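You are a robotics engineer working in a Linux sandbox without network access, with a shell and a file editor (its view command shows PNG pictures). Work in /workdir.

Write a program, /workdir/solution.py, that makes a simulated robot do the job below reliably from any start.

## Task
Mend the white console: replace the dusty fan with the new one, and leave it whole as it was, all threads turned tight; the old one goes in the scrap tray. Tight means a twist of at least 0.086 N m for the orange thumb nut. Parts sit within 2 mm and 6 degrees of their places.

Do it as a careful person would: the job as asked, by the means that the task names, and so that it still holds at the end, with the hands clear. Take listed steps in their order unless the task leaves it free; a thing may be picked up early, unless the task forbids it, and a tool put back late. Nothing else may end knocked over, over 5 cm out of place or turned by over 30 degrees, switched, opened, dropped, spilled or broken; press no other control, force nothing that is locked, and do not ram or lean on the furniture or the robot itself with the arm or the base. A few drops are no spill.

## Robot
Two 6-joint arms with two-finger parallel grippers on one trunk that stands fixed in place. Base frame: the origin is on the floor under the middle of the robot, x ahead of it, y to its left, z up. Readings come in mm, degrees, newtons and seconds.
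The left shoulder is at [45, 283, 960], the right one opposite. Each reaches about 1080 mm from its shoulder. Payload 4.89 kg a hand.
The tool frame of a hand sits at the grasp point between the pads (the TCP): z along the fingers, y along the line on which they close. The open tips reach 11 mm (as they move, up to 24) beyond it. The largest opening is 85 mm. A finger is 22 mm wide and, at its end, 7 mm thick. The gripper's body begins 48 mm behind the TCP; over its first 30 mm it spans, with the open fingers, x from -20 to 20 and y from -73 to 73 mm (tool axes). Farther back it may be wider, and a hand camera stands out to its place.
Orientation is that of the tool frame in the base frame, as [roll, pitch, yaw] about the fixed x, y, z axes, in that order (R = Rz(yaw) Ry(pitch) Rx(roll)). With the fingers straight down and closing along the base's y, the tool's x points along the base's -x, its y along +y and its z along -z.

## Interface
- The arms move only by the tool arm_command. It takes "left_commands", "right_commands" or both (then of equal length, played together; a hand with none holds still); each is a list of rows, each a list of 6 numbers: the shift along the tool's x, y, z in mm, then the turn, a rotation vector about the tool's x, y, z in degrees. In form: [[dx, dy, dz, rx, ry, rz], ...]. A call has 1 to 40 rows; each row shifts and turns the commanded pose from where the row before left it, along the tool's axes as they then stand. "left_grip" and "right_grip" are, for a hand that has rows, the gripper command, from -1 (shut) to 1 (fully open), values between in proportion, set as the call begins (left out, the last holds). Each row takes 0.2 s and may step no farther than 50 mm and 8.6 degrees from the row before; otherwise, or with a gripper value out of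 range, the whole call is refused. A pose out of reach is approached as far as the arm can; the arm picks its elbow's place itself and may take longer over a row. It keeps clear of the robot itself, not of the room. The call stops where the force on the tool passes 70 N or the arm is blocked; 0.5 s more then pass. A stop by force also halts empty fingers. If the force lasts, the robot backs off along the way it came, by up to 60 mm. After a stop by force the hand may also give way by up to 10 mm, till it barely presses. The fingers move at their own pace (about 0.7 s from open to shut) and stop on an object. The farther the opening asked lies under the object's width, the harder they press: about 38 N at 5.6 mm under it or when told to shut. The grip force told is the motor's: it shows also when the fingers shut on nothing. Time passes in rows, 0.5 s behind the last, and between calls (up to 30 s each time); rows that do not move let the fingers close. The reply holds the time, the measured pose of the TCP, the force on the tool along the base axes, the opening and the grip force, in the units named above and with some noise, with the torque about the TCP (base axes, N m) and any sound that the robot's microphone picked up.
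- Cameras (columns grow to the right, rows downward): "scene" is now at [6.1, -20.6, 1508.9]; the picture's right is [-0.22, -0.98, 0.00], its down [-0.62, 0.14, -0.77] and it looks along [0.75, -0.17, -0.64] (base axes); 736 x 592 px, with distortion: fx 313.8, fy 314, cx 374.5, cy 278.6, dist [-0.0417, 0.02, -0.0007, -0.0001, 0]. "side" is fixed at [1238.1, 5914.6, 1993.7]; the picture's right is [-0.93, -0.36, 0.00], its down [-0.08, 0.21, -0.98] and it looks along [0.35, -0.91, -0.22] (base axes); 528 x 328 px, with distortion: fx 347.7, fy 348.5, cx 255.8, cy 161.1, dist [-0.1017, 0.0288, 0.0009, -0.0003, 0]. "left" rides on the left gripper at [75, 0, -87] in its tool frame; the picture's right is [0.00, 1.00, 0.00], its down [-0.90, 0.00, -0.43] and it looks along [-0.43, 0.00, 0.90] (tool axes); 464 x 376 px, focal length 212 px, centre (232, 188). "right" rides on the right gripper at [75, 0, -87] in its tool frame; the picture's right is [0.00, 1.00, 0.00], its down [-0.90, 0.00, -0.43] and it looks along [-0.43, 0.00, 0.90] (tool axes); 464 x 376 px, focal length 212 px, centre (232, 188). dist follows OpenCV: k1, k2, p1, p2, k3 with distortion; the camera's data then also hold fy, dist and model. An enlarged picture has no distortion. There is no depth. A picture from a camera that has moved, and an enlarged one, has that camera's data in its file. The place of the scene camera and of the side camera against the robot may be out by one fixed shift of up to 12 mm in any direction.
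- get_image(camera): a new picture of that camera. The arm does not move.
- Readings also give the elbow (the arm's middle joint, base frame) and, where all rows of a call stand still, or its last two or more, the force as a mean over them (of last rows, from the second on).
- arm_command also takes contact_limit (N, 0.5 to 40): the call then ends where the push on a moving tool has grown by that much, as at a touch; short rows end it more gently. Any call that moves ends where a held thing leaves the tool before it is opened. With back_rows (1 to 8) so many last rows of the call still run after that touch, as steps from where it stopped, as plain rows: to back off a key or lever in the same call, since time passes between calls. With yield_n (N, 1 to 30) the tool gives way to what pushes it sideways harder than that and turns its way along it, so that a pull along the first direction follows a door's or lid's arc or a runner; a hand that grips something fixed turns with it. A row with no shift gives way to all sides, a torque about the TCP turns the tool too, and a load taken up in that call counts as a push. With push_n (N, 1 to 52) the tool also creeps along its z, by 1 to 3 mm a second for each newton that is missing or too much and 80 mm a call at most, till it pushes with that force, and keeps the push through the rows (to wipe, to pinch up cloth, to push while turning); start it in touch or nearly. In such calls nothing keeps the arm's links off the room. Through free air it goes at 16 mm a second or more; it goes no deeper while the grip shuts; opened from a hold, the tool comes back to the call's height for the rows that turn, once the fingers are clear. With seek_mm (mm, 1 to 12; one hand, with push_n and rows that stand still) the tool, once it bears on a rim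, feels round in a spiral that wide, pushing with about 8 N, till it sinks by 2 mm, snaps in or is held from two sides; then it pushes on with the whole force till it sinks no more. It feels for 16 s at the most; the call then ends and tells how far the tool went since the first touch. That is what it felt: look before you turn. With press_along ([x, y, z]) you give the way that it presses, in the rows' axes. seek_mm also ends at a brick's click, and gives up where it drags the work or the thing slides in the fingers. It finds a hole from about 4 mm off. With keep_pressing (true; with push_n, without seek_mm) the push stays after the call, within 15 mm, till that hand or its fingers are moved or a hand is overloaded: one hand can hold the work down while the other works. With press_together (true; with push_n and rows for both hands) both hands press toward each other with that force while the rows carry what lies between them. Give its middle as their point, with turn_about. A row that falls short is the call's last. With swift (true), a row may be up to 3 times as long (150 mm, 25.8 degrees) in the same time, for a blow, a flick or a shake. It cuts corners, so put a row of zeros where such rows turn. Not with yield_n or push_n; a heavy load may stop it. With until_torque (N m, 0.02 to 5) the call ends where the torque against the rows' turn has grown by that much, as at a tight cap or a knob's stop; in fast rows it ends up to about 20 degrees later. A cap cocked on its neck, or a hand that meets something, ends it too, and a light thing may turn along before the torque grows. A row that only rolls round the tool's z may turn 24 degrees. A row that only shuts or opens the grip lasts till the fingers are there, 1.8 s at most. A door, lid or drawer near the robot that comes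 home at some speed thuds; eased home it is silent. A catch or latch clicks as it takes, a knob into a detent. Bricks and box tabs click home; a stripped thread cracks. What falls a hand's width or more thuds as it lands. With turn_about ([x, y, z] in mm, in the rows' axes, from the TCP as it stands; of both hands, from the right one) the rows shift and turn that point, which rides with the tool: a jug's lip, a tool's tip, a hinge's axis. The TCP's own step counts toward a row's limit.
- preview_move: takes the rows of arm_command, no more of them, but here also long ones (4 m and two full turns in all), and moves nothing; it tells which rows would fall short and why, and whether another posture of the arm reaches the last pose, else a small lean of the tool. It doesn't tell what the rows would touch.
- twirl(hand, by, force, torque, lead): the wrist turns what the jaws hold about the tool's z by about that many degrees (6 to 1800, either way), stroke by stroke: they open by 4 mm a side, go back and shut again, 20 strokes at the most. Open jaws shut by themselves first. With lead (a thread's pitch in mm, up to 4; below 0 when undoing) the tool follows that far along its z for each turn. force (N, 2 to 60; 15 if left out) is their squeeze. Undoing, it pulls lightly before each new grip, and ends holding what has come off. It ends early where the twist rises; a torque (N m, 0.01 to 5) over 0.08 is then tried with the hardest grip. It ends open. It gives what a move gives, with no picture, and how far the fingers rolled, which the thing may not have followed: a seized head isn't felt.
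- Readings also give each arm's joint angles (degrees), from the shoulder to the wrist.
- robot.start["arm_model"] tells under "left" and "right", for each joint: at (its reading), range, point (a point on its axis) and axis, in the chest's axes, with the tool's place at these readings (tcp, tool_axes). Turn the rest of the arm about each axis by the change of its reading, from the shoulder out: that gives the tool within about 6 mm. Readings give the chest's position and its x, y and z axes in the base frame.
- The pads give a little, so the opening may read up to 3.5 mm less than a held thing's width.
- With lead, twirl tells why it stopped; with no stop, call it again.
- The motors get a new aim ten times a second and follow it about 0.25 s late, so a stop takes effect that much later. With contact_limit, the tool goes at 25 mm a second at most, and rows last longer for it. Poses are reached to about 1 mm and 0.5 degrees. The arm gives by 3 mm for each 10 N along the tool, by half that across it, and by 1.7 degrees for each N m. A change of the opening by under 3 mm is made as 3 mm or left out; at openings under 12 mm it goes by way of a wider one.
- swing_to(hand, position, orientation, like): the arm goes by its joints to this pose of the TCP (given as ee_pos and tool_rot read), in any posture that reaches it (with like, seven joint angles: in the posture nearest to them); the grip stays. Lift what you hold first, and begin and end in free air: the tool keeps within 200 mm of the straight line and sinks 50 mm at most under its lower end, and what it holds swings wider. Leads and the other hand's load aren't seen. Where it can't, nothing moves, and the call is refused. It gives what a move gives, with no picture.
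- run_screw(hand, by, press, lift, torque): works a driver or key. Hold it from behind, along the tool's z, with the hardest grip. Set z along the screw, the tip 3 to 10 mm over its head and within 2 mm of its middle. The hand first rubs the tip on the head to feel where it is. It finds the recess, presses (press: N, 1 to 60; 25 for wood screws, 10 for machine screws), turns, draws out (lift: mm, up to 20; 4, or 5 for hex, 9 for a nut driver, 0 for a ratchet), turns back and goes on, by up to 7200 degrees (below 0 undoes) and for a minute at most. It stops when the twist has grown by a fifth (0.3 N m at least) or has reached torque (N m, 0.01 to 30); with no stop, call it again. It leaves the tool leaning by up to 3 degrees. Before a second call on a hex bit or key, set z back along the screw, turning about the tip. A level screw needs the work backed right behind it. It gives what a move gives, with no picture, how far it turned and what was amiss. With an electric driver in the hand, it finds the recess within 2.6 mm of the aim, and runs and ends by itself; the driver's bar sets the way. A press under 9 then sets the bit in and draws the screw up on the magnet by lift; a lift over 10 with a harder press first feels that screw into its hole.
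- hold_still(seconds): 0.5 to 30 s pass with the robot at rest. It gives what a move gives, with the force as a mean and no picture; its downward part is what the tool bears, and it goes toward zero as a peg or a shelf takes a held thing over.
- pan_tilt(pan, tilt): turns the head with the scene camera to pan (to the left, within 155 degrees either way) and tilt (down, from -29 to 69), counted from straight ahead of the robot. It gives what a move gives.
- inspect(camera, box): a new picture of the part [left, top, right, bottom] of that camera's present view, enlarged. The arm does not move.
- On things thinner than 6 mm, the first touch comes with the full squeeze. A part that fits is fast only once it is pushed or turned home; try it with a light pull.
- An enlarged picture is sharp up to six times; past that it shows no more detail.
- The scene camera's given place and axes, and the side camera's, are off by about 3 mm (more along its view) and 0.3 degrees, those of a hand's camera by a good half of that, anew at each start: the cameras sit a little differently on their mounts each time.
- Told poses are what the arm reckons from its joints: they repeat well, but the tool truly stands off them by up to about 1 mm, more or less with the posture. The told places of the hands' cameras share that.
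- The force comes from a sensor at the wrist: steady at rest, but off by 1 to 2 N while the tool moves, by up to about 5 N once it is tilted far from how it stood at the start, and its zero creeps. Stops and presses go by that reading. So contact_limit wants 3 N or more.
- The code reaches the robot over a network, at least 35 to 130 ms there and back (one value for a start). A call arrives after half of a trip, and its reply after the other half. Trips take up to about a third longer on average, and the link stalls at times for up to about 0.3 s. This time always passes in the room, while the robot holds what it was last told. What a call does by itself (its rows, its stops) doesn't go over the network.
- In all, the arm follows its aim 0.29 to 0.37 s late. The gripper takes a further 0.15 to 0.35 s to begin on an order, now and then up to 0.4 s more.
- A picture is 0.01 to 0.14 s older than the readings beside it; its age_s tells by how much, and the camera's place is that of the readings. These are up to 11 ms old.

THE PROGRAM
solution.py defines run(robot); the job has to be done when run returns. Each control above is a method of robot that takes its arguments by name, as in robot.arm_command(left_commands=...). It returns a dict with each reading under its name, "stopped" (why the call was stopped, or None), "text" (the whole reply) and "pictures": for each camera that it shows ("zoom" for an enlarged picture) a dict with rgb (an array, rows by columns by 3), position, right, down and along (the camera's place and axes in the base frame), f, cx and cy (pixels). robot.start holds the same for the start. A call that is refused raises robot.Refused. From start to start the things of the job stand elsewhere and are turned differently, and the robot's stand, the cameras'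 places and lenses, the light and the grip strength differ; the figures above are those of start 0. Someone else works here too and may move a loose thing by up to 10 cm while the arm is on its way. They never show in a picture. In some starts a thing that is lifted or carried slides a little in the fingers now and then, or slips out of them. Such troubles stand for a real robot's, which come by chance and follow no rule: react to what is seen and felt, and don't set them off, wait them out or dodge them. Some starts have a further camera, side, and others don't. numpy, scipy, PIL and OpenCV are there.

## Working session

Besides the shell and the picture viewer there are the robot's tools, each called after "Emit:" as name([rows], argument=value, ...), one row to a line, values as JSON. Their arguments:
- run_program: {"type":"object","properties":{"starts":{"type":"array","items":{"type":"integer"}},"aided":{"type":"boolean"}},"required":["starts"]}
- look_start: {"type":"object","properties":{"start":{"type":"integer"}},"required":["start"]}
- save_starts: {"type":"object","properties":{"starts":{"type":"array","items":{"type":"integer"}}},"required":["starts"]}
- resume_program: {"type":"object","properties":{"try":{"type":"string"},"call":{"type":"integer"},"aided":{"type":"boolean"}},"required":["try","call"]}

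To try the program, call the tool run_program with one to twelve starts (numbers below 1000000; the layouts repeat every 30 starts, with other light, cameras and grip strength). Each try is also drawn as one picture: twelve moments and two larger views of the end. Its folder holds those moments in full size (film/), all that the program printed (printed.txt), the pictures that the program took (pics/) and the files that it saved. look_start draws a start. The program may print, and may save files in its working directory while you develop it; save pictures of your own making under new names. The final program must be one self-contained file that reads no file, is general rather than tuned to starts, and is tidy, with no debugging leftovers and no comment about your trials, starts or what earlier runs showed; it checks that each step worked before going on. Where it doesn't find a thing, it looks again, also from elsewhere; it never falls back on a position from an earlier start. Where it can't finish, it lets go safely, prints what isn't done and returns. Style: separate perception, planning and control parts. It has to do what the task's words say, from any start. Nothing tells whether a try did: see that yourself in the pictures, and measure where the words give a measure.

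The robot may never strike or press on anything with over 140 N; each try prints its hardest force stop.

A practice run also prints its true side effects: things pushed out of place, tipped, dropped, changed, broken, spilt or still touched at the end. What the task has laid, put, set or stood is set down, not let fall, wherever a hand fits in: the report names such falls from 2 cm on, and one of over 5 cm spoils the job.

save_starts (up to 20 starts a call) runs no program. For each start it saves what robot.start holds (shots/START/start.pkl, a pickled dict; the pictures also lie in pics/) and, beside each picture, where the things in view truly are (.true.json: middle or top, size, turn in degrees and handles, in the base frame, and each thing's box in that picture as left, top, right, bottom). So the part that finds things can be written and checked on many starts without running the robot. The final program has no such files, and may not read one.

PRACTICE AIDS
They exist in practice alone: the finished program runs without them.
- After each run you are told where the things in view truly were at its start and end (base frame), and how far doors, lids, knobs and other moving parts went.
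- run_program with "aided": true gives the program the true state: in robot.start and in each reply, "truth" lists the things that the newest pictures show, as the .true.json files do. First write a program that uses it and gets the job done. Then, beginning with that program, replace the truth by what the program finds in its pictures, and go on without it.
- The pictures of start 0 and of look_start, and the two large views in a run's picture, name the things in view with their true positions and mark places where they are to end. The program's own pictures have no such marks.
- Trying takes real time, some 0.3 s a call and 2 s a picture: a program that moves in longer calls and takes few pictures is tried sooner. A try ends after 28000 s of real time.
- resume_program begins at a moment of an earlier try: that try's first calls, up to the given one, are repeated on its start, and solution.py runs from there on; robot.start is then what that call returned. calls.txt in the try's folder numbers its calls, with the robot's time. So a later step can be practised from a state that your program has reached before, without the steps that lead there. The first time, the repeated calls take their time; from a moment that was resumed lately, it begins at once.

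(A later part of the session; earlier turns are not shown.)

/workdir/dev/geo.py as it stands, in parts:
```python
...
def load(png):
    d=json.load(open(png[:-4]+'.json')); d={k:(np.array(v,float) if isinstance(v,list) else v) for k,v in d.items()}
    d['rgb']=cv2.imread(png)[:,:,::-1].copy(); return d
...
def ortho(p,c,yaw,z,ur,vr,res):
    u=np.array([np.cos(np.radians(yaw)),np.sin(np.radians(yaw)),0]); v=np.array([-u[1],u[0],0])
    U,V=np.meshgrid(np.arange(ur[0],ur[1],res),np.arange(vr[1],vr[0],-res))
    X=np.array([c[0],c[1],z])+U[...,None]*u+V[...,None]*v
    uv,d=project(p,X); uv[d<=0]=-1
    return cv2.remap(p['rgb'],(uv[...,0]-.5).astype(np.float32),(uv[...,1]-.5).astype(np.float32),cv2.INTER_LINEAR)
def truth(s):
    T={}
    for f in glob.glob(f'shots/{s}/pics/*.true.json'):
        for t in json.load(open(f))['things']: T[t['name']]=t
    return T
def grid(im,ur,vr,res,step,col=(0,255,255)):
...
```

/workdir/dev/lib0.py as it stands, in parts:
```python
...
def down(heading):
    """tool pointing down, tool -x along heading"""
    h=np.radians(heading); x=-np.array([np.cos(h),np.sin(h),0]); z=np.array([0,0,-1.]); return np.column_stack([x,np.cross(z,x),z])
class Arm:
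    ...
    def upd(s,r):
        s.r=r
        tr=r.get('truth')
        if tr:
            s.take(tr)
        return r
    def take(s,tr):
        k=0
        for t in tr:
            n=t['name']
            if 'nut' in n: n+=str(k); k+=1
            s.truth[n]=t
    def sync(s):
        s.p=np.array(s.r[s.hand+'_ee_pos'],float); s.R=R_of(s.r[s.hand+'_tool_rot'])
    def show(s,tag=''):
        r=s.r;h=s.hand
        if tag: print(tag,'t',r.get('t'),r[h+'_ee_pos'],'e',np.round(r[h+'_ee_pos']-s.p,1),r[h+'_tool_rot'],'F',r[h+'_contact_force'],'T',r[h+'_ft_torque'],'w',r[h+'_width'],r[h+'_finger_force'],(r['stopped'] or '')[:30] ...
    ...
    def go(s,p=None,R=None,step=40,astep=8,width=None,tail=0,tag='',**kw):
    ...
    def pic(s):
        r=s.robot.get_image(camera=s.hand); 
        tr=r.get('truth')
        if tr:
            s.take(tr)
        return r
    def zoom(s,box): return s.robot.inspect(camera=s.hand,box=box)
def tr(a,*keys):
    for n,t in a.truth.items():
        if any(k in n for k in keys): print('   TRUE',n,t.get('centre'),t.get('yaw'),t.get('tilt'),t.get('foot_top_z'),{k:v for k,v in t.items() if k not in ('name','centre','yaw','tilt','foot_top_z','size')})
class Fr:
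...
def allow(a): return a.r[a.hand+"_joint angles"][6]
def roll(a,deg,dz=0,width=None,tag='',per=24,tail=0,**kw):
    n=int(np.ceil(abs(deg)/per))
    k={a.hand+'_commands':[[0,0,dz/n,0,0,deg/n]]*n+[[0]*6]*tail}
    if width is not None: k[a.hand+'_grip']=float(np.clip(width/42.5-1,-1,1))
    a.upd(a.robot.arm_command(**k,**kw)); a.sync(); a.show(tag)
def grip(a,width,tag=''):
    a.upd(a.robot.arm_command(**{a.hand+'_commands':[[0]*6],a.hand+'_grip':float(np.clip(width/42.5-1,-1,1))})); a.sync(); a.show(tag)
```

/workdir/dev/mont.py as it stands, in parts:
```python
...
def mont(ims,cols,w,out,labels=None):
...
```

View /workdir/dev/t.png

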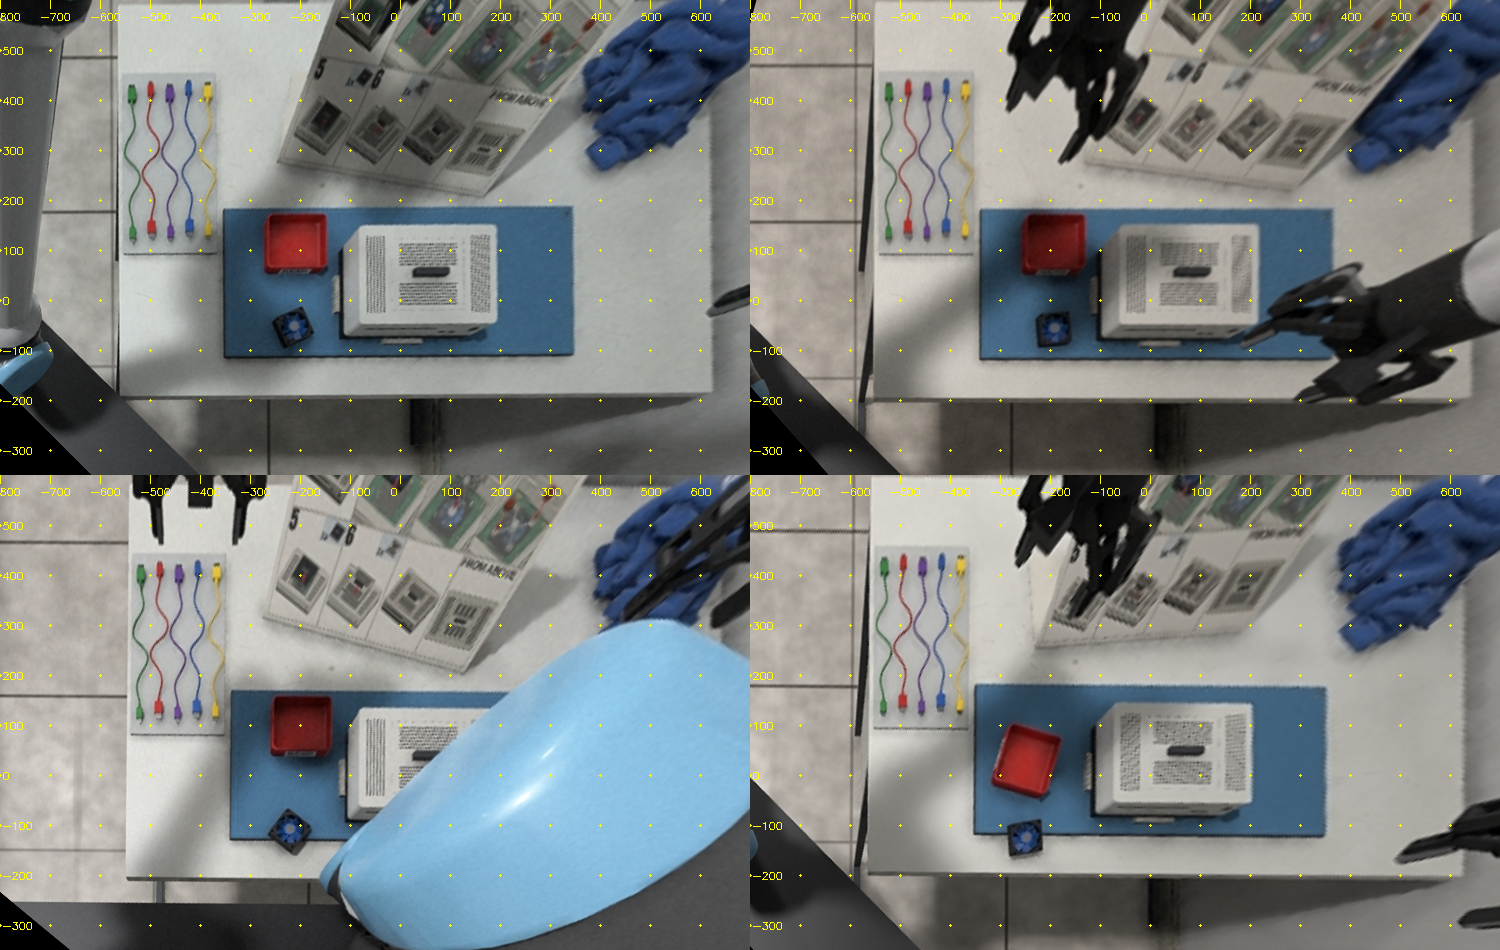

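```bash
cd /workdir; cat >> dev/lib0.py <<'E'
def path(a,pts,R=None,width=None,tag='',tail=0):
    a.sync(); R=a.R if R is None else R
    pts=[a.p]+[np.array(p,float) for p in pts]
    ns=[max(1,int(np.ceil(np.linalg.norm(q-p)/48))) for p,q in zip(pts,pts[1:])]
    rv=Rot.from_matrix(a.R.T@R).as_rotvec(); k=int(np.argmax([np.linalg.norm((q-p)[:2]) for p,q in zip(pts,pts[1:])]))
    ns[k]=max(ns[k],int(np.ceil(np.degrees(np.linalg.norm(rv))/8.4)))
    rows=[];Rc=a.R
    for j,(p,q) in enumerate(zip(pts,pts[1:])):
        for i in range(ns[j]):
            w=rv/ns[j] if j==k else np.zeros(3)
            rows.append([*map(float,Rc.T@(q-p)/ns[j]),*map(float,np.degrees(w))]); Rc=Rc@Rot.from_rotvec(w).as_matrix()
    kw={a.hand+'_commands':rows+[[0]*6]*tail}
    if width is not None: kw[a.hand+'_grip']=float(np.clip(width/42.5-1,-1,1))
    a.upd(a.robot.arm_command(**kw)); a.p,a.R=pts[-1],R; a.show(tag)
def nudge(a,p,n=4,tol=0.25,tag=''):
    es=[]
    for i in range(n+1):
        a.sync(); e=p-a.p; es.append(np.round(e[:2],1).tolist())
        if np.linalg.norm(e[:2])<tol or i==n: break
        a.upd(a.robot.arm_command(**{a.hand+'_commands':[[*map(float,a.R.T@e),0,0,0]]}))
    print('nudge',tag,es)
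def groll(a,width,deg,dz=0,tag='',**kw):
    n=int(np.ceil(abs(deg)/24))
    a.upd(a.robot.arm_command(**{a.hand+'_commands':[[0]*6]+[[0,0,dz/n,0,0,deg/n]]*n,a.hand+'_grip':float(np.clip(width/42.5-1,-1,1))},**kw)); a.sync(); a.show(tag)
def Z(a,X,half,tag=''):
    """zoom round the world point X, half size in mm"""
    a.sync(); C=a.p+a.R@[75,0,-87]; M=np.array([[0,1,0],[-.902,0,-.432],[-.432,0,.902]])@a.R.T
    c=M@(X-C); x,y=232+211.8*c[:2]/c[2]; h=max(half*211.8/c[2],32); w=h*464/376
    x=np.clip(x,w,464-w); y=np.clip(y,h,376-h)
    r=a.zoom([int(x-w),int(y-h),int(x+w),int(y+h)])
    import cv2,pickle
    pickle.dump((r['pictures']['zoom'],a.p,a.R,a.r[a.hand+'_width']),open(f'z_{tag}.pkl','wb'))
    if r.get('truth'): a.take(r['truth'])
def F(a,tag):
    import pickle
    a.sync(); r=a.pic(); pickle.dump((r['pictures'][a.hand],a.p,a.R,a.r[a.hand+'_width']),open(f'z_{tag}.pkl','wb'))
E
cat dev/lib0.py - > solution.py <<'E'
def run(robot):
    a=Arm(robot,'right'); l=Arm(robot,'left')
    h=a.truth['fan hatch']; yaw=h['yaw']; P=Fr(h['centre'],yaw); R=down(yaw)
    path(l,[[400,640,1150]],tag='left'); a.upd(l.r)
    path(a,[P(-130,0,980)],R,width=85); F(a,'over1')
    path(a,[P(-330,-40,980)],R); F(a,'over2')
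    path(a,[P(0,0,880)],R); F(a,'closed0'); Z(a,P(0,0,818),80,'closed0z')
    roll(a,90); F(a,'closed90')
    roll(a,-270); F(a,'closed180'); Z(a,P(0,0,818),80,'closed180z')
    roll(a,90); F(a,'closed270')
    roll(a,90)
    for w in (85,70,60,40,26,14):
        path(a,[P(-95,0,845)],R,width=w,tail=2); a.go(P(-95,0,820),step=3,contact_limit=3); print('touch',a.r['right_width'],a.p[2])
    path(a,[P(-95,0,880),P(0,0,880),P(0,0,843.5)],R,width=30); nudge(a,P(0,0,843.5)); grip(a,0)
    path(a,[P(0,0,865)]); F(a,'hatchheld'); Z(a,P(0,0,840),80,'hatchheldz')
    HP=(-450,-120); FP=(-450,20)
    path(a,[P(*HP,865),P(*HP,778)],R); a.go(P(*HP,760),step=3,contact_limit=4,tag='hatch down'); grip(a,30)
    path(a,[P(*HP,820)],width=85); F(a,'hatchparked'); Z(a,P(*HP,746),80,'hatchparkedz')
    path(a,[P(*HP,870),P(0,0,870)],R); F(a,'filterin'); Z(a,P(0,0,806),80,'filterinz')
    path(a,[P(0,0,860)],R,width=30,tail=2); path(a,[P(0,0,831.5)],R); nudge(a,P(0,0,831.5)); grip(a,0)
    path(a,[P(0,0,860)]); F(a,'filterheld'); Z(a,P(0,0,834),80,'filterheldz')
    path(a,[P(*FP,865),P(*FP,778)],R); a.go(P(*FP,760),step=3,contact_limit=4,tag='filter down'); grip(a,30)
    path(a,[P(*FP,820)],width=85); F(a,'filterparked'); Z(a,P(*FP,746),80,'filterparkedz')
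    path(a,[P(*FP,860),P(0,0,860),P(0,0,845)],R); F(a,'nuts'); Z(a,P(0,0,795),45,'nutsz')
    for s,NP in ((-1,(-320,150)),(1,(-320,110))):
        path(a,[P(25*s,25*s,850)],R,width=26); roll(a,168-allow(a)); a.sync()
        path(a,[P(25*s,25*s,818.5)]); nudge(a,P(25*s,25*s,818.5)); Z(a,P(25*s,25*s,800),20,f'nutopen{s}')
        for k in range(7):
            groll(a,0 if k in (0,6) else 12,-168-allow(a),-0.65,tag='undo' if k in (0,3,6) else '')
            if k<6: groll(a,24,168-allow(a))
        a.sync(); a.go(a.p+[0,0,10],step=2.5,contact_limit=6,tag='pull'); 
        path(a,[P(25*s,25*s,860)]); roll(a,60-allow(a));  Z(a,a.p-[0,0,18],20,f'nutheld{s}')
        path(a,[P(*NP,860),P(*NP,782)],R); a.go(P(*NP,765),step=3,contact_limit=4,tag='nut down'); grip(a,26)
        path(a,[P(*NP,800)]); Z(a,P(*NP,755),20,f'nutparked{s}'); path(a,[P(*NP,860)])
    path(a,[P(0,0,860),P(0,0,835)],R,width=50); F(a,'guardin'); Z(a,P(0,0,795),40,'guardinz')
    path(a,[P(0,0,835)],R,width=26,tail=2); path(a,[P(0,0,819)]); nudge(a,P(0,0,819)); grip(a,0,'guard grip')
    a.go(P(0,0,835),step=4,tag='guard up');  Z(a,P(0,0,808),40,'guardheldz'); path(a,[P(0,0,860)]); F(a,'guardheld')
    GP=(-170,-60) if np.linalg.norm(np.array(a.truth['new fan']['centre'])-P(-170,-60,757))>90 else (-315,10)
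    path(a,[P(*GP,860),P(*GP,782)],R); a.go(P(*GP,765),step=3,contact_limit=4,tag='guard down'); grip(a,26)
    path(a,[P(*GP,810)],width=60); Z(a,P(*GP,755),40,'guardparked'); F(a,'guardparkedf')
    path(a,[P(*GP,860),P(0,0,860),P(0,0,835)],R,width=70); F(a,'fanin'); Z(a,P(0,0,790),40,'faninz')
    a.go(P(0,0,799),step=5,contact_limit=5,tag='fan approach'); nudge(a,P(0,0,799)); grip(a,0,'fan grip')
    Z(a,P(0,0,790),40,'fangripz')
    a.go(P(0,0,825),step=5,tag='fan up'); Z(a,P(0,0,805),45,'fanheldz'); F(a,'fanheld')
    tr(a,'hatch','filter','nut','guard','fan','console')
E
```

```text
(no output)
```

Emit:
run_program(starts=[12,18], aided=true)

```text
start 12: the program crashed; ended at 147 s after 89 calls; force stops 0; side effects: gc nut0 is still touched; picture: runs/011_start12/film.png
truly, at the start (base frame, mm): new fan middle [612.0, 101.0, 757.0], turned 15.0 degrees; fan hatch middle [852.0, -39.0, 821.0], turned -45.0 degrees; scrap top [767.0, 180.0, 754.0], turned -45.0 degrees; purple small plug middle [619.0, 375.0, 749.0], turned 135.0 degrees; blue flat plug middle [654.0, 355.0, 749.0], turned 135.0 degrees; yellow small plug middle [675.0, 323.0, 749.0], turned 135.0 degrees; red flat plug middle [599.0, 408.0, 749.0], turned 135.0 degrees; green small plug middle [565.0, 428.0, 749.0], turned 135.0 degrees; scrap tray middle [767.0, 180.0, 762.0], turned -45.0 degrees
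truly, at the end (base frame, mm): new fan middle [612.0, 101.0, 757.0], turned 15.0 degrees; fan guard middle [852.0, -39.0, 796.0], turned -45.0 degrees; dust filter middle [549.0, 293.0, 747.0], turned -45.0 degrees; orange thumb nut middle [764.0, 167.0, 843.0], turned -75.0 degrees; fan hatch middle [450.0, 193.0, 749.0], turned -45.0 degrees; dusty fan middle [852.0, -39.0, 783.0], turned -45.0 degrees; scrap top [767.0, 180.0, 754.0], turned -45.0 degrees; scrap tray middle [767.0, 180.0, 762.0], turned -45.0 degrees; yellow small plug middle [675.0, 323.0, 749.0], turned 135.0 degrees; white console middle [852.0, -39.0, 784.0], turned -45.0 degrees; console work board middle [873.0, -18.0, 749.0], turned -45.0 degrees; blue flat plug middle [654.0, 355.0, 749.0], turned 135.0 degrees; purple small plug middle [619.0, 375.0, 749.0], turned 135.0 degrees; yellow lead middle [775.0, 423.0, 747.0]; console leaflet middle [1037.0, 275.0, 873.0], turned -46.0 degrees; blue lead middle [755.0, 457.0, 747.0]
left t 2.5 [399.6, 638.9, 1150.2] e [-0.4 -1.1  0.2] [-179.8, 0.1, -180.0] F [0.3, 0.0, -0.1] T [0.01, 0.04, -0.01] w 85.1 0.0  []
touch 85.1 829.5
touch 70.3 834.7
touch 60.5 837.4
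touch 40.3 840.8
touch 26.3 842.4
touch 14.3 843.0
nudge  [[0.5, 0.9], [0.1, -0.4], [-0.5, -0.6], [0.3, 0.6], [0.2, 0.6]]
hatch down t 50.6 [449.6, 193.5, 771.6] e [ 0.7 -0.8 11.6] [-179.9, 0.0, 135.4] F [-0.6, 0.3, 0.6] T [-0.07, -0.11, 0.0] w 14.0 34.5 stopped in row 5 (right hand): []
nudge  [[0.2, -0.2], [0.1, 0.0]]
filter down t 68.5 [549.0, 293.6, 771.2] e [ 1.1  0.3 11.2] [179.9, -0.1, 134.9] F [-0.9, -0.2, 2.4] T [-0.03, -0.1, -0.01] w 12.0 35.3 stopped in row 5 (right hand): []
nudge  [[0.1, -0.3], [-0.3, 0.7], [-0.1, -0.6], [-0.1, 0.4], [-0.1, 0.4]]
undo t 87.7 [817.0, -38.7, 818.9] e [0. 0. 0.] [-179.9, 0.2, 5.5] F [-0.4, 0.4, 0.8] T [-0.03, 0.03, -0.02] w 15.1 34.8  []
undo t 114.2 [816.6, -38.7, 819.0] e [0. 0. 0.] [180.0, 0.1, 5.3] F [-1.3, 0.1, -0.5] T [-0.08, -0.17, 0.0] w 16.0 20.5  []
undo t 139.8 [817.0, -38.8, 819.2] e [0. 0. 0.] [179.9, 0.0, 5.6] F [-0.3, 0.5, 3.0] T [-0.04, -0.08, 0.0] w 15.7 35.0  []
pull t 141.3 [816.3, -38.8, 828.2] e [-0.7  0.  -1. ] [179.9, 0.0, 5.4] F [-1.0, 0.6, -0.4] T [-0.11, -0.15, 0.0] w 15.1 34.9  []
Traceback (most recent call last):
  File "solution.py", line 138, in run
    path(a,[P(*NP,860),P(*NP,782)],R); a.go(P(*NP,765),step=3,contact_limit=4,tag='nut down'); grip(a,26)
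                                       ~~~~^^^^^^^^^^^^^^^^^^^^^^^^^^^^^^^^^^^^^^^^^^^^^^^^^^
  File "solution.py", line 43, in go
    s.upd(s.robot.arm_command(**a,**kw)); s.p,s.R=p,R
          ~~~~~~~~~~~~~~~~~~~^^^^^^^^^^
Refused: the rows must be a list of 1 to 40 entries

start 18: the program ran to its end; ended at 270 s after 151 calls; force stops 0; side effects: gc fan worn is still touched; picture: runs/011_start18/film.png
truly, at the start (base frame, mm): new fan middle [311.0, -298.0, 757.0], turned -33.0 degrees; fan hatch middle [425.0, -530.0, 821.0], turned -90.0 degrees; scrap top [520.0, -315.0, 754.0], turned -90.0 degrees; white console middle [425.0, -530.0, 784.0], turned -90.0 degrees; console work board middle [455.0, -530.0, 749.0], turned -90.0 degrees; purple small plug middle [553.0, -73.0, 749.0], turned 90.0 degrees; red flat plug middle [562.0, -35.0, 749.0], turned 90.0 degrees; blue flat plug middle [564.0, -111.0, 749.0], turned 90.0 degrees; green small plug middle [552.0, 3.0, 749.0], turned 90.0 degrees; yellow small plug middle [556.0, -149.0, 749.0], turned 90.0 degrees; scrap tray middle [520.0, -315.0, 762.0], turned -90.0 degrees
truly, at the end (base frame, mm): new fan middle [311.0, -298.0, 757.0], turned -33.0 degrees; fan guard middle [436.0, -215.0, 755.0], turned -90.0 degrees; dust filter middle [444.0, -80.0, 747.0], turned -90.0 degrees; orange thumb nut middle [577.0, -211.0, 755.0], turned -113.0 degrees; orange thumb nut middle [535.0, -209.0, 755.0], turned -112.0 degrees; fan hatch middle [305.0, -79.0, 749.0], turned -90.0 degrees; dusty fan middle [425.0, -529.0, 809.0], turned -90.0 degrees; scrap top [520.0, -315.0, 754.0], turned -90.0 degrees; white console middle [425.0, -530.0, 784.0], turned -90.0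 degrees; console work board middle [455.0, -530.0, 749.0], turned -90.0 degrees; scrap tray middle [520.0, -315.0, 762.0], turned -90.0 degrees; console leaflet middle [744.0, -430.0, 873.0], turned -96.0 degrees; yellow small plug middle [556.0, -149.0, 749.0], turned 90.0 degrees; blue flat plug middle [564.0, -111.0, 749.0], turned 90.0 degrees
.0] e [ 1.6 -0.8  9. ] [180.0, -0.4, 89.6] F [0.3, -0.2, 1.3] T [0.0, -0.03, 0.01] w 15.2 32.8 stopped in row 6 (right hand): []
nudge  [[-0.1, 0.3], [0.2, 0.1]]
undo t 169.5 [449.7, -554.8, 819.1] e [0. 0. 0.] [179.9, -0.1, -50.0] F [-0.9, -0.1, 1.2] T [0.15, -0.12, 0.0] w 14.7 32.9  []
undo t 195.1 [449.8, -554.5, 819.6] e [0. 0. 0.] [-180.0, -0.1, -49.9] F [-0.4, -0.6, 2.8] T [0.06, -0.02, -0.01] w 16.0 18.6  []
undo t 221.9 [450.1, -554.8, 818.3] e [0. 0. 0.] [-180.0, 0.0, -49.9] F [0.2, 0.0, -0.3] T [0.0, 0.0, 0.0] w 14.7 32.4  []
pull t 223.5 [449.9, -554.9, 829.0] e [-0.2 -0.1  0.7] [-180.0, 0.0, -49.9] F [0.0, -0.5, -0.4] T [0.08, 0.01, -0.02] w 14.7 32.7  []
nut down t 232.1 [535.3, -209.7, 774.2] e [0.3 0.3 9.2] [-179.9, 0.0, 90.1] F [0.5, -0.2, 0.8] T [0.04, 0.04, 0.02] w 14.7 32.7 stopped in row 5 (right hand): []
nudge  [[0.4, -0.2], [-0.3, 0.1], [0.1, -0.1]]
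guard grip t 244.7 [425.0, -529.9, 819.1] e [0. 0. 0.] [179.7, 0.2, 90.0] F [0.2, -0.3, 0.5] T [0.04, 0.03, 0.01] w 17.6 32.8  []
guard up t 246.3 [424.8, -529.8, 834.7] e [-0.2  0.2 -0.3] [179.7, 0.2, 90.0] F [0.1, -0.4, -0.2] T [0.06, 0.01, -0.01] w 17.6 32.7  []
guard down t 251.6 [435.8, -215.0, 778.3] e [ 0.8  0.  13.3] [179.9, 0.1, 90.0] F [0.0, -0.2, 1.1] T [0.03, 0.01, 0.01] w 17.6 32.7 stopped in row 4 (right hand): []
fan approach t 260.6 [425.6, -529.8, 798.2] e [ 0.6  0.2 -0.8] [-179.9, -0.1, 90.0] F [0.3, 0.0, 0.3] T [0.0, 0.05, 0.0] w 70.4 0.1  []
nudge  [[-0.6, -0.2], [-0.4, -0.2], [0.2, 0.5], [0.3, -0.6], [0.0, 0.7]]
fan grip t 267.0 [425.0, -530.7, 799.3] e [0. 0. 0.] [-179.9, -0.1, 90.0] F [0.0, -0.3, 0.0] T [0.02, -0.03, -0.01] w 60.0 32.8  []
fan up t 269.2 [425.1, -529.7, 824.5] e [ 0.1  0.3 -0.5] [-179.9, -0.1, 90.0] F [0.1, -0.5, -0.7] T [0.09, 0.02, -0.01] w 60.0 32.7  []
   TRUE new fan [311.0, -298.0, 757.0] -33.0 0 [750.0, 765.0] {}
   TRUE fan hatch [305.0, -79.0, 749.0] -90.0 0 [740.0, 758.0] {}
   TRUE white console [425.0, -530.0, 784.0] -90.0 0 [750.0, 818.0] {}
   TRUE console work board [455.0, -530.0, 749.0] -90.0 0 [740.0, 759.0] {}
   TRUE console leaflet [744.0, -430.0, 873.0] -96.0 0 [740.0, 1005.0] {}
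   TRUE dust filter [444.0, -80.0, 747.0] -90.0 0 [740.0, 754.0] {}
   TRUE fan guard [436.0, -215.0, 755.0] -90.0 0 [750.0, 760.0] {}
   TRUE orange thumb nut0 [577.0, -211.0, 755.0] -113.0 0 [750.0, 760.0] {}
   TRUE orange thumb nut1 [535.0, -209.0, 755.0] -112.0 0 [750.0, 760.0] {}
   TRUE dusty fan [425.0, -529.0, 809.0] -90.0 0 [801.0, 816.0] {}
```

```bash
cd /workdir; ls -d runs/* | tail -2; ls $(ls -d runs/* | tail -1) | tr '\n' ' '
```

```text
runs/011_start12
runs/011_start18
calls.txt film film.png pics printed.txt solution.py z_closed0.pkl z_closed0z.pkl z_closed180.pkl z_closed180z.pkl z_closed270.pkl z_closed90.pkl z_fangripz.pkl z_fanheld.pkl z_fanheldz.pkl z_fanin.pkl z_faninz.pkl z_filterheld.pkl z_filterheldz.pkl z_filterin.pkl z_filterinz.pkl z_filterparked.pkl z_filterparkedz.pkl z_guardheld.pkl z_guardheldz.pkl z_guardin.pkl z_guardinz.pkl z_guardparked.pkl z_guardparkedf.pkl z_hatchheld.pkl z_hatchheldz.pkl z_hatchparked.pkl z_hatchparkedz.pkl z_nutheld-1.pkl z_nutheld1.pkl z_nutopen-1.pkl z_nutopen1.pkl z_nutparked-1.pkl z_nutparked1.pkl z_nuts.pkl z_nutsz.pkl z_over1.pkl z_over2.pkl 
```

```bash
cd /workdir; cat dev/lib0.py - > solution.py <<'E'
def run(robot):
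    a=Arm(robot,'right'); a.upd(robot.hold_still(seconds=0.5))
    yaw=-90; P=Fr([425,-530],yaw); R=down(yaw)
    path(a,[P(0,0,865),P(-215,95,865)],R); F(a,'fanovertray')
    path(a,[P(-215,95,790)],R); a.go(P(-215,95,765),step=3,contact_limit=4,tag='fan down'); grip(a,70)
    path(a,[P(-215,95,860)],R,width=85); F(a,'fanintray'); Z(a,P(-215,95,765),70,'fanintrayz')
    path(a,[P(0,0,860),P(0,0,835)],R); F(a,'empty'); Z(a,P(0,0,785),45,'emptyz')
    roll(a,90); Z(a,P(0,0,785),45,'empty90z'); roll(a,-90)
    N=Fr([311,-298],-33-90); Rn=down(-123)
    path(a,[P(0,0,860),N(0,0,860)],Rn); F(a,'new860')
    path(a,[N(0,0,800)],Rn); Z(a,N(0,0,760),45,'new800z')
    roll(a,45); Z(a,N(0,0,760),45,'new800bz'); roll(a,-45)
    path(a,[N(0,0,774)],Rn,width=72); nudge(a,N(0,0,774)); grip(a,0,'grip')
    path(a,[N(0,0,865),P(0,0,865)],R); path(a,[P(0,0,835)],R); nudge(a,P(0,0,835));  Z(a,P(0,0,805),55,'newheldz'); F(a,'newheld')
    tr(a,'fan')
E
```

```text
(no output)
```

Emit:
resume_program(try="011_start18", call=151, aided=true)

```text
start 18: the program ran to its end; ended at 307 s after 36 calls; force stops 0; side effects: gc fan is still touched; picture: runs/012_start18/film.png
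truly, at the start (base frame, mm): new fan middle [311.0, -298.0, 757.0], turned -33.0 degrees; fan hatch middle [425.0, -530.0, 821.0], turned -90.0 degrees; scrap top [520.0, -315.0, 754.0], turned -90.0 degrees; white console middle [425.0, -530.0, 784.0], turned -90.0 degrees; console work board middle [455.0, -530.0, 749.0], turned -90.0 degrees; purple small plug middle [553.0, -73.0, 749.0], turned 90.0 degrees; red flat plug middle [562.0, -35.0, 749.0], turned 90.0 degrees; blue flat plug middle [564.0, -111.0, 749.0], turned 90.0 degrees; green small plug middle [552.0, 3.0, 749.0], turned 90.0 degrees; yellow small plug middle [556.0, -149.0, 749.0], turned 90.0 degrees; scrap tray middle [520.0, -315.0, 762.0], turned -90.0 degrees
truly, at the end (base frame, mm): new fan middle [425.0, -531.0, 819.0], turned 0.0 degrees; fan guard middle [436.0, -215.0, 755.0], turned -90.0 degrees; dust filter middle [444.0, -80.0, 747.0], turned -90.0 degrees; orange thumb nut middle [577.0, -211.0, 755.0], turned -113.0 degrees; orange thumb nut middle [535.0, -209.0, 755.0], turned -112.0 degrees; fan hatch middle [305.0, -79.0, 749.0], turned -90.0 degrees; dusty fan middle [520.0, -315.0, 761.0], turned -90.0 degrees; scrap top [520.0, -315.0, 754.0], turned -90.0 degrees; white console middle [425.0, -530.0, 784.0], turned -90.0 degrees; console work board middle [455.0, -530.0, 749.0], turned -90.0 degrees; scrap tray middle [520.0, -315.0, 762.0], turned -90.0 degrees; console leaflet middle [744.0, -430.0, 873.0], turned -96.0 degrees; yellow small plug middle [556.0, -149.0, 749.0], turned 90.0 degrees
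fan down t 275.9 [520.2, -315.9, 777.4] e [ 0.2 -0.9 12.4] [-179.9, -0.1, 90.0] F [0.0, 0.1, 1.0] T [-0.02, 0.0, 0.01] w 60.0 32.7 stopped in row 7 (right hand): []
nudge  [[-0.1, 0.3], [-0.3, 0.3], [-0.2, 0.3], [0.9, -0.2], [-0.7, -0.4]]
grip t 298.9 [311.7, -297.6, 774.3] e [0. 0. 0.] [179.8, -0.1, 57.0] F [-0.1, -0.8, 0.1] T [0.12, -0.03, 0.0] w 60.0 32.8  []
nudge  [[0.3, 0.3], [0.3, 0.2], [-0.9, -0.4], [0.5, 0.0], [0.4, 0.0]]
   TRUE new fan [425.0, -531.0, 819.0] 0.0 0 [811.0, 826.0] {}
   TRUE fan hatch [305.0, -79.0, 749.0] -90.0 0 [740.0, 758.0] {}
   TRUE dusty fan [520.0, -315.0, 761.0] -90.0 0 [754.0, 769.0] {}
   TRUE fan guard [436.0, -215.0, 755.0] -90.0 0 [750.0, 760.0] {}
```

```bash
cd /workdir; mkdir -p dev/g18 dev/g12; cp runs/011_start18/z_*.pkl runs/012_start18/z_*.pkl dev/g18; cp runs/011_start12/z_*.pkl dev/g12; cat >> dev/geo.py <<'E'
def pk(tag,d='g18'):
    p,t,R,w=pickle.load(open(f'dev/{d}/z_{tag}.pkl','rb')); p=dict(p); p['tcp']=t; p['R']=R; p['w']=w; return p
E
python3 -c "
import sys; sys.path.insert(0,'dev')
from geo import *; from mont import mont
T='over1 over2 closed0 closed90 closed180 hatchparked filterparked nuts guardinz guardheldz guardparked faninz fanheldz fanintray emptyz empty90z new860 new800z newheldz newheld'.split()
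mont([pk(t)['rgb'][:,:,::-1] for t in T],5,400,'dev/t.png',T)
print(pk('emptyz')['rgb'].shape,pk('emptyz')['f'])
"
```

```text
(376, 464, 3) 658.0
```

View /workdir/dev/t.png

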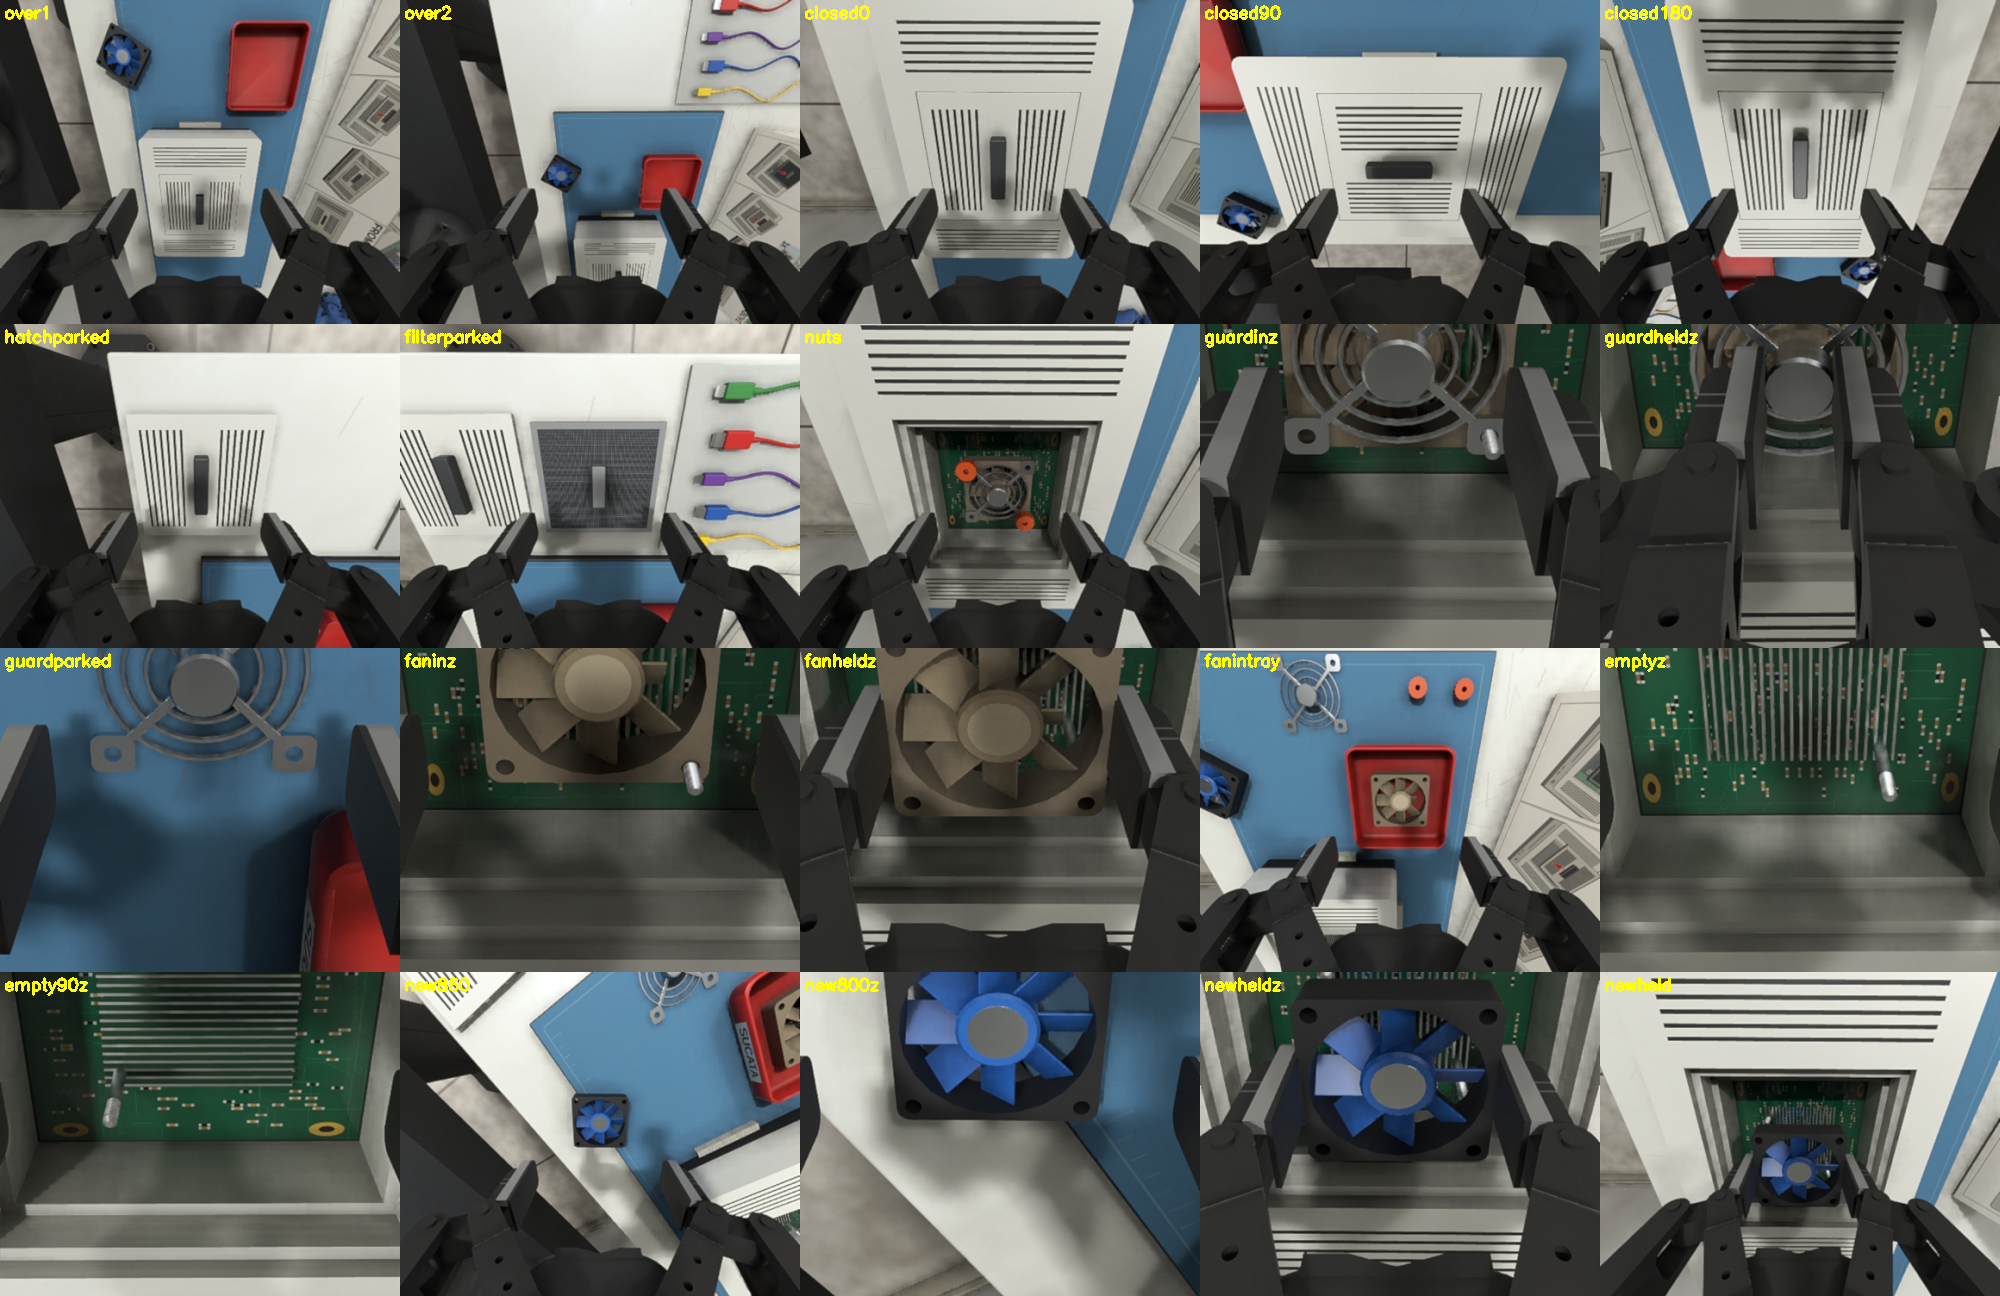

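```bash
cd /workdir; python3 -c "
import sys; sys.path.insert(0,'dev')
from geo import *; from mont import mont
def O(t,c,z,h,res,step,yaw=-90,d='g18'):
    return grid(ortho(pk(t,d),c,yaw,z,(-h,h),(-h,h),res)[:,:,::-1],(-h,h),(-h,h),res,step,(0,200,255))
C=[425,-530]
mont([O('closed0',C,818,135,.3,20),O('filterinz',C,806,75,1/6,10),O('filterparked',[444,-80],746,75,1/6,10),O('nuts',C,793,45,.1,5)],2,900,'dev/t.png')
"
```

```text
(no output)
```

View /workdir/dev/t.png

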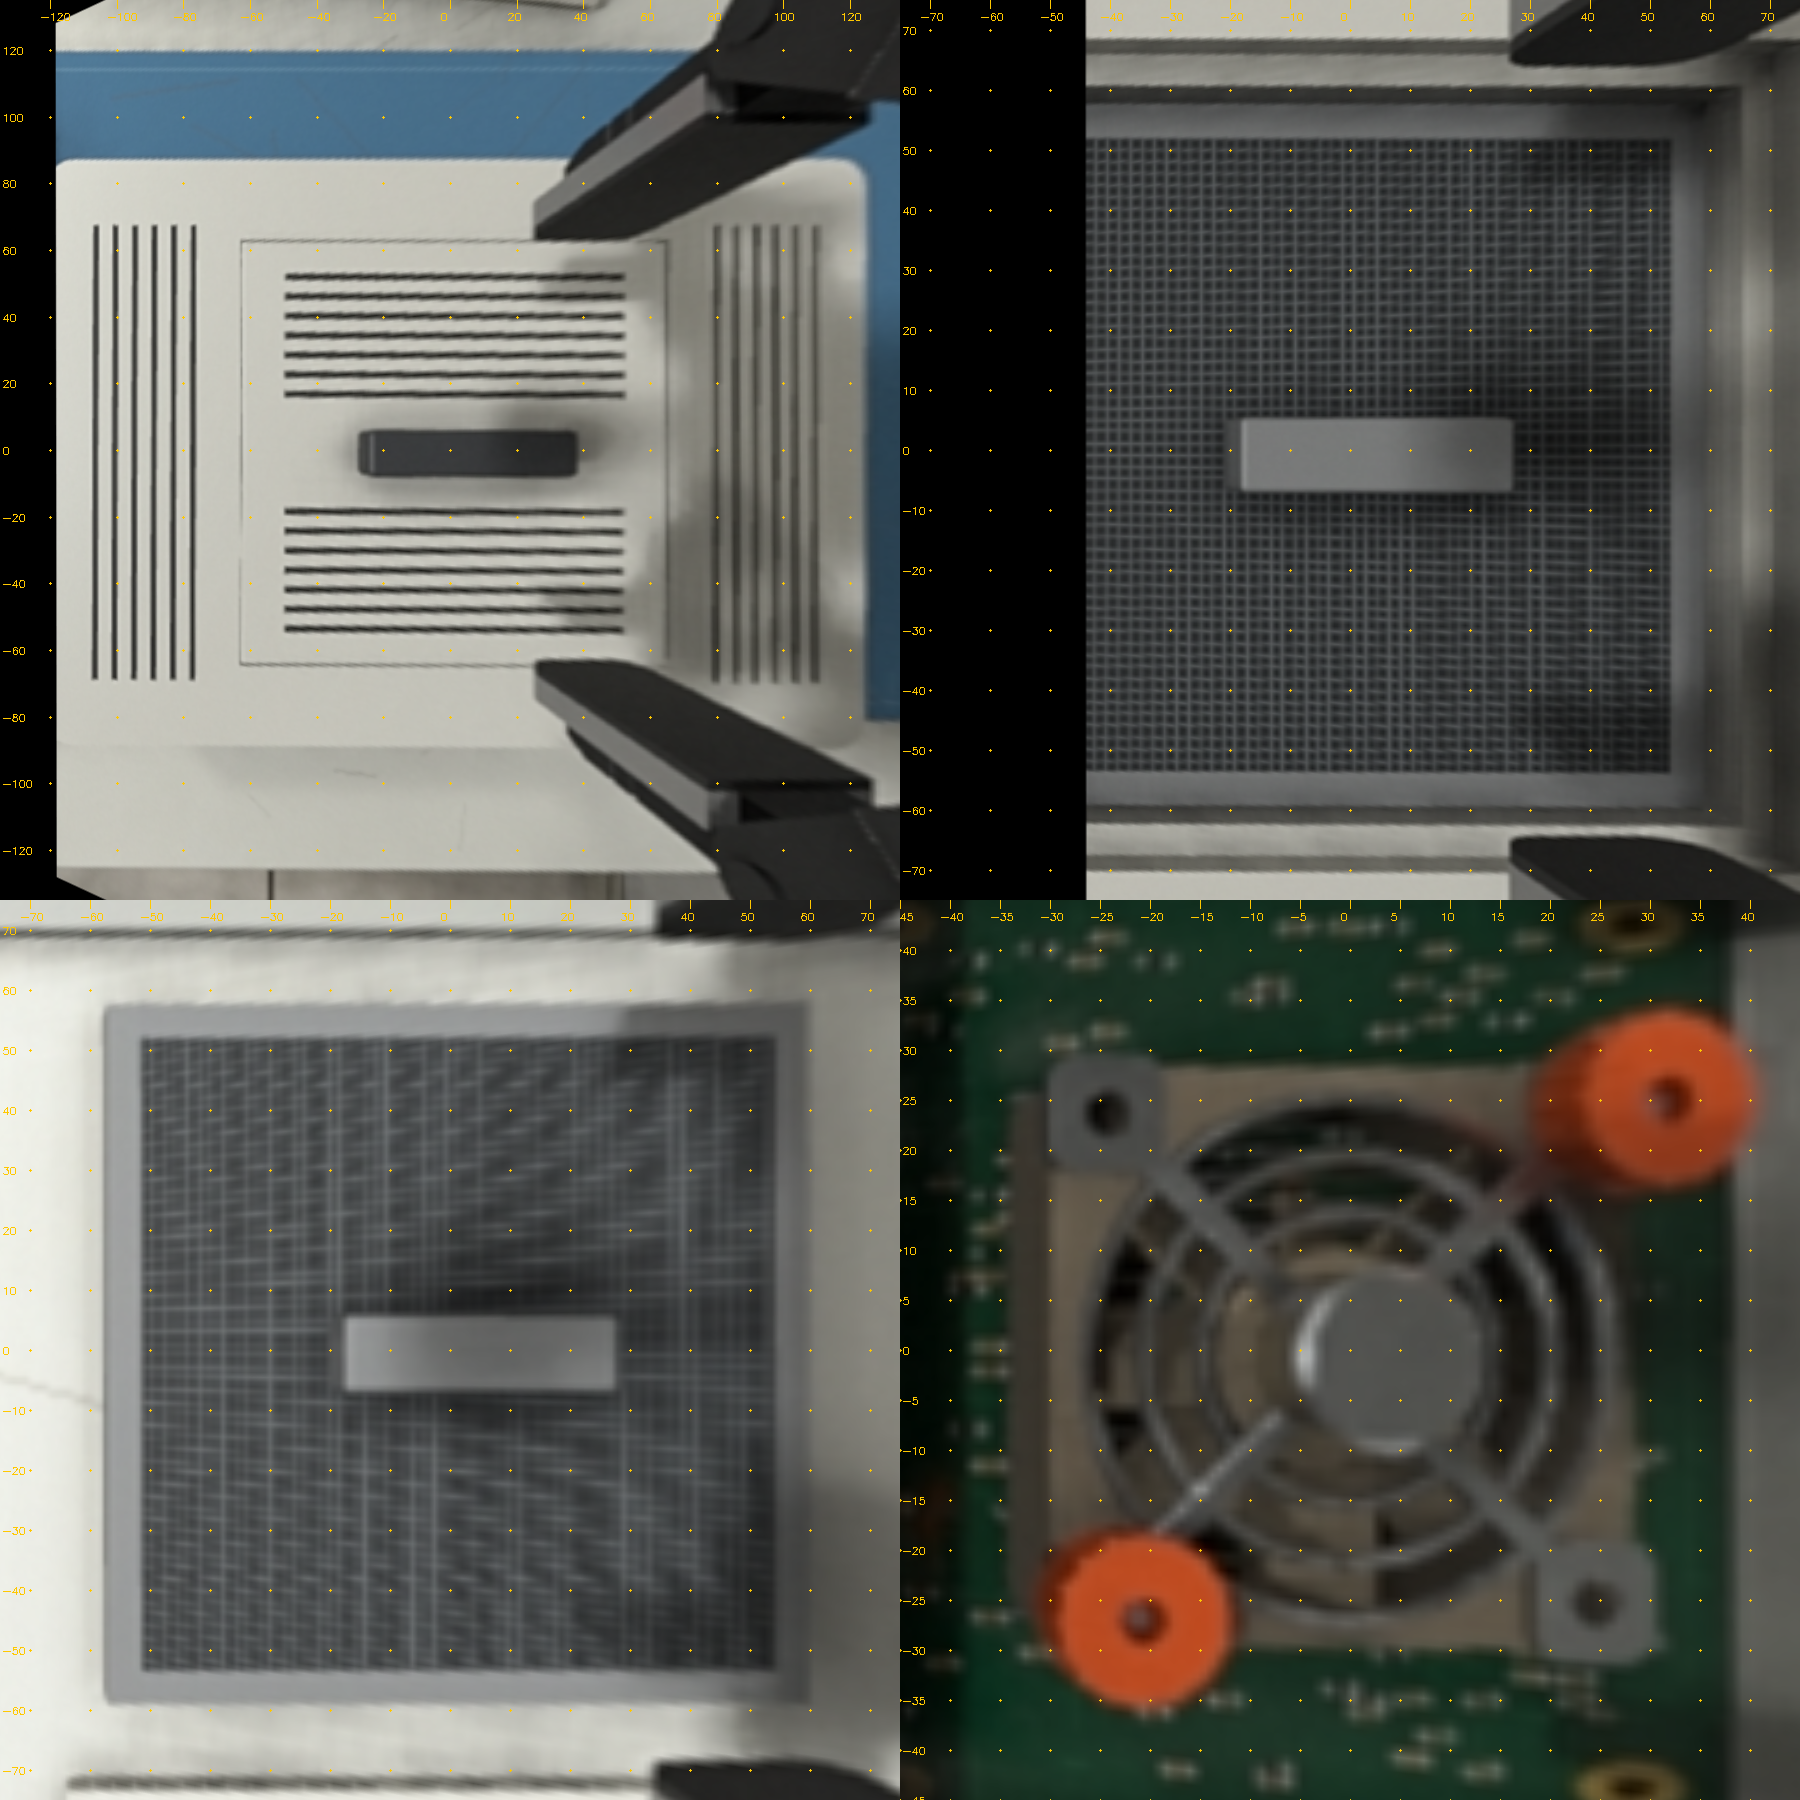

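```bash
cd /workdir; python3 -c "
import sys; sys.path.insert(0,'dev')
from geo import *; from mont import mont
def O(t,c,z,h,res,step,yaw=-90,d='g18'):
    return grid(np.clip(255*(ortho(pk(t,d),c,yaw,z+2.5,(-h,h),(-h,h),res)[:,:,::-1]/255.)**.7,0,255).astype(np.uint8),(-h,h),(-h,h),res,step,(0,200,255))
C=[425,-530]
print(pk('newheldz')['tcp'],pk('fanheldz')['tcp'])
mont([O('newheldz',C,826-2.5,37.5,1/8,5),O('fanheldz',C,816-2.5,37.5,1/8,5),O('guardparked',[436,-215],752-2.5,37.5,1/8,5),O('guardparkedf',[436,-215],752-2.5,37.5,1/8,5),O('fanintray',[520,-315],775-2.5,75,1/4,10),O('emptyz',[450,-555],801-2.5,15,1/20,2)],3,600,'dev/t.png')
Ms=[];ts=[]
for d in ('g18','g12'):
  for f in glob.glob(f'dev/{d}/z_*.pkl'):
    p=pk(f.split('z_',1)[1][:-4],d); Ms.append(np.array([p['right'],p['down'],p['along']])@p['R']); ts.append(p['R'].T@(p['position']-p['tcp']))
np.set_printoptions(precision=4,suppress=True)
print(np.mean(Ms,0),np.std(Ms,0),np.mean(ts,0),np.std(ts,0),sep='\n')
"
```

```text
[ 424.6 -530.   835.3] [ 425.1 -529.7  824.5]
[[-0.001   1.      0.0009]
 [-0.9024 -0.0005 -0.4309]
 [-0.4309 -0.0012  0.9024]]
[[0.0013 0.     0.0009]
 [0.0005 0.001  0.0011]
 [0.0011 0.0012 0.0005]]
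[ 74.9871   0.1103 -87.8719]
[0.2369 0.2057 0.2283]
```

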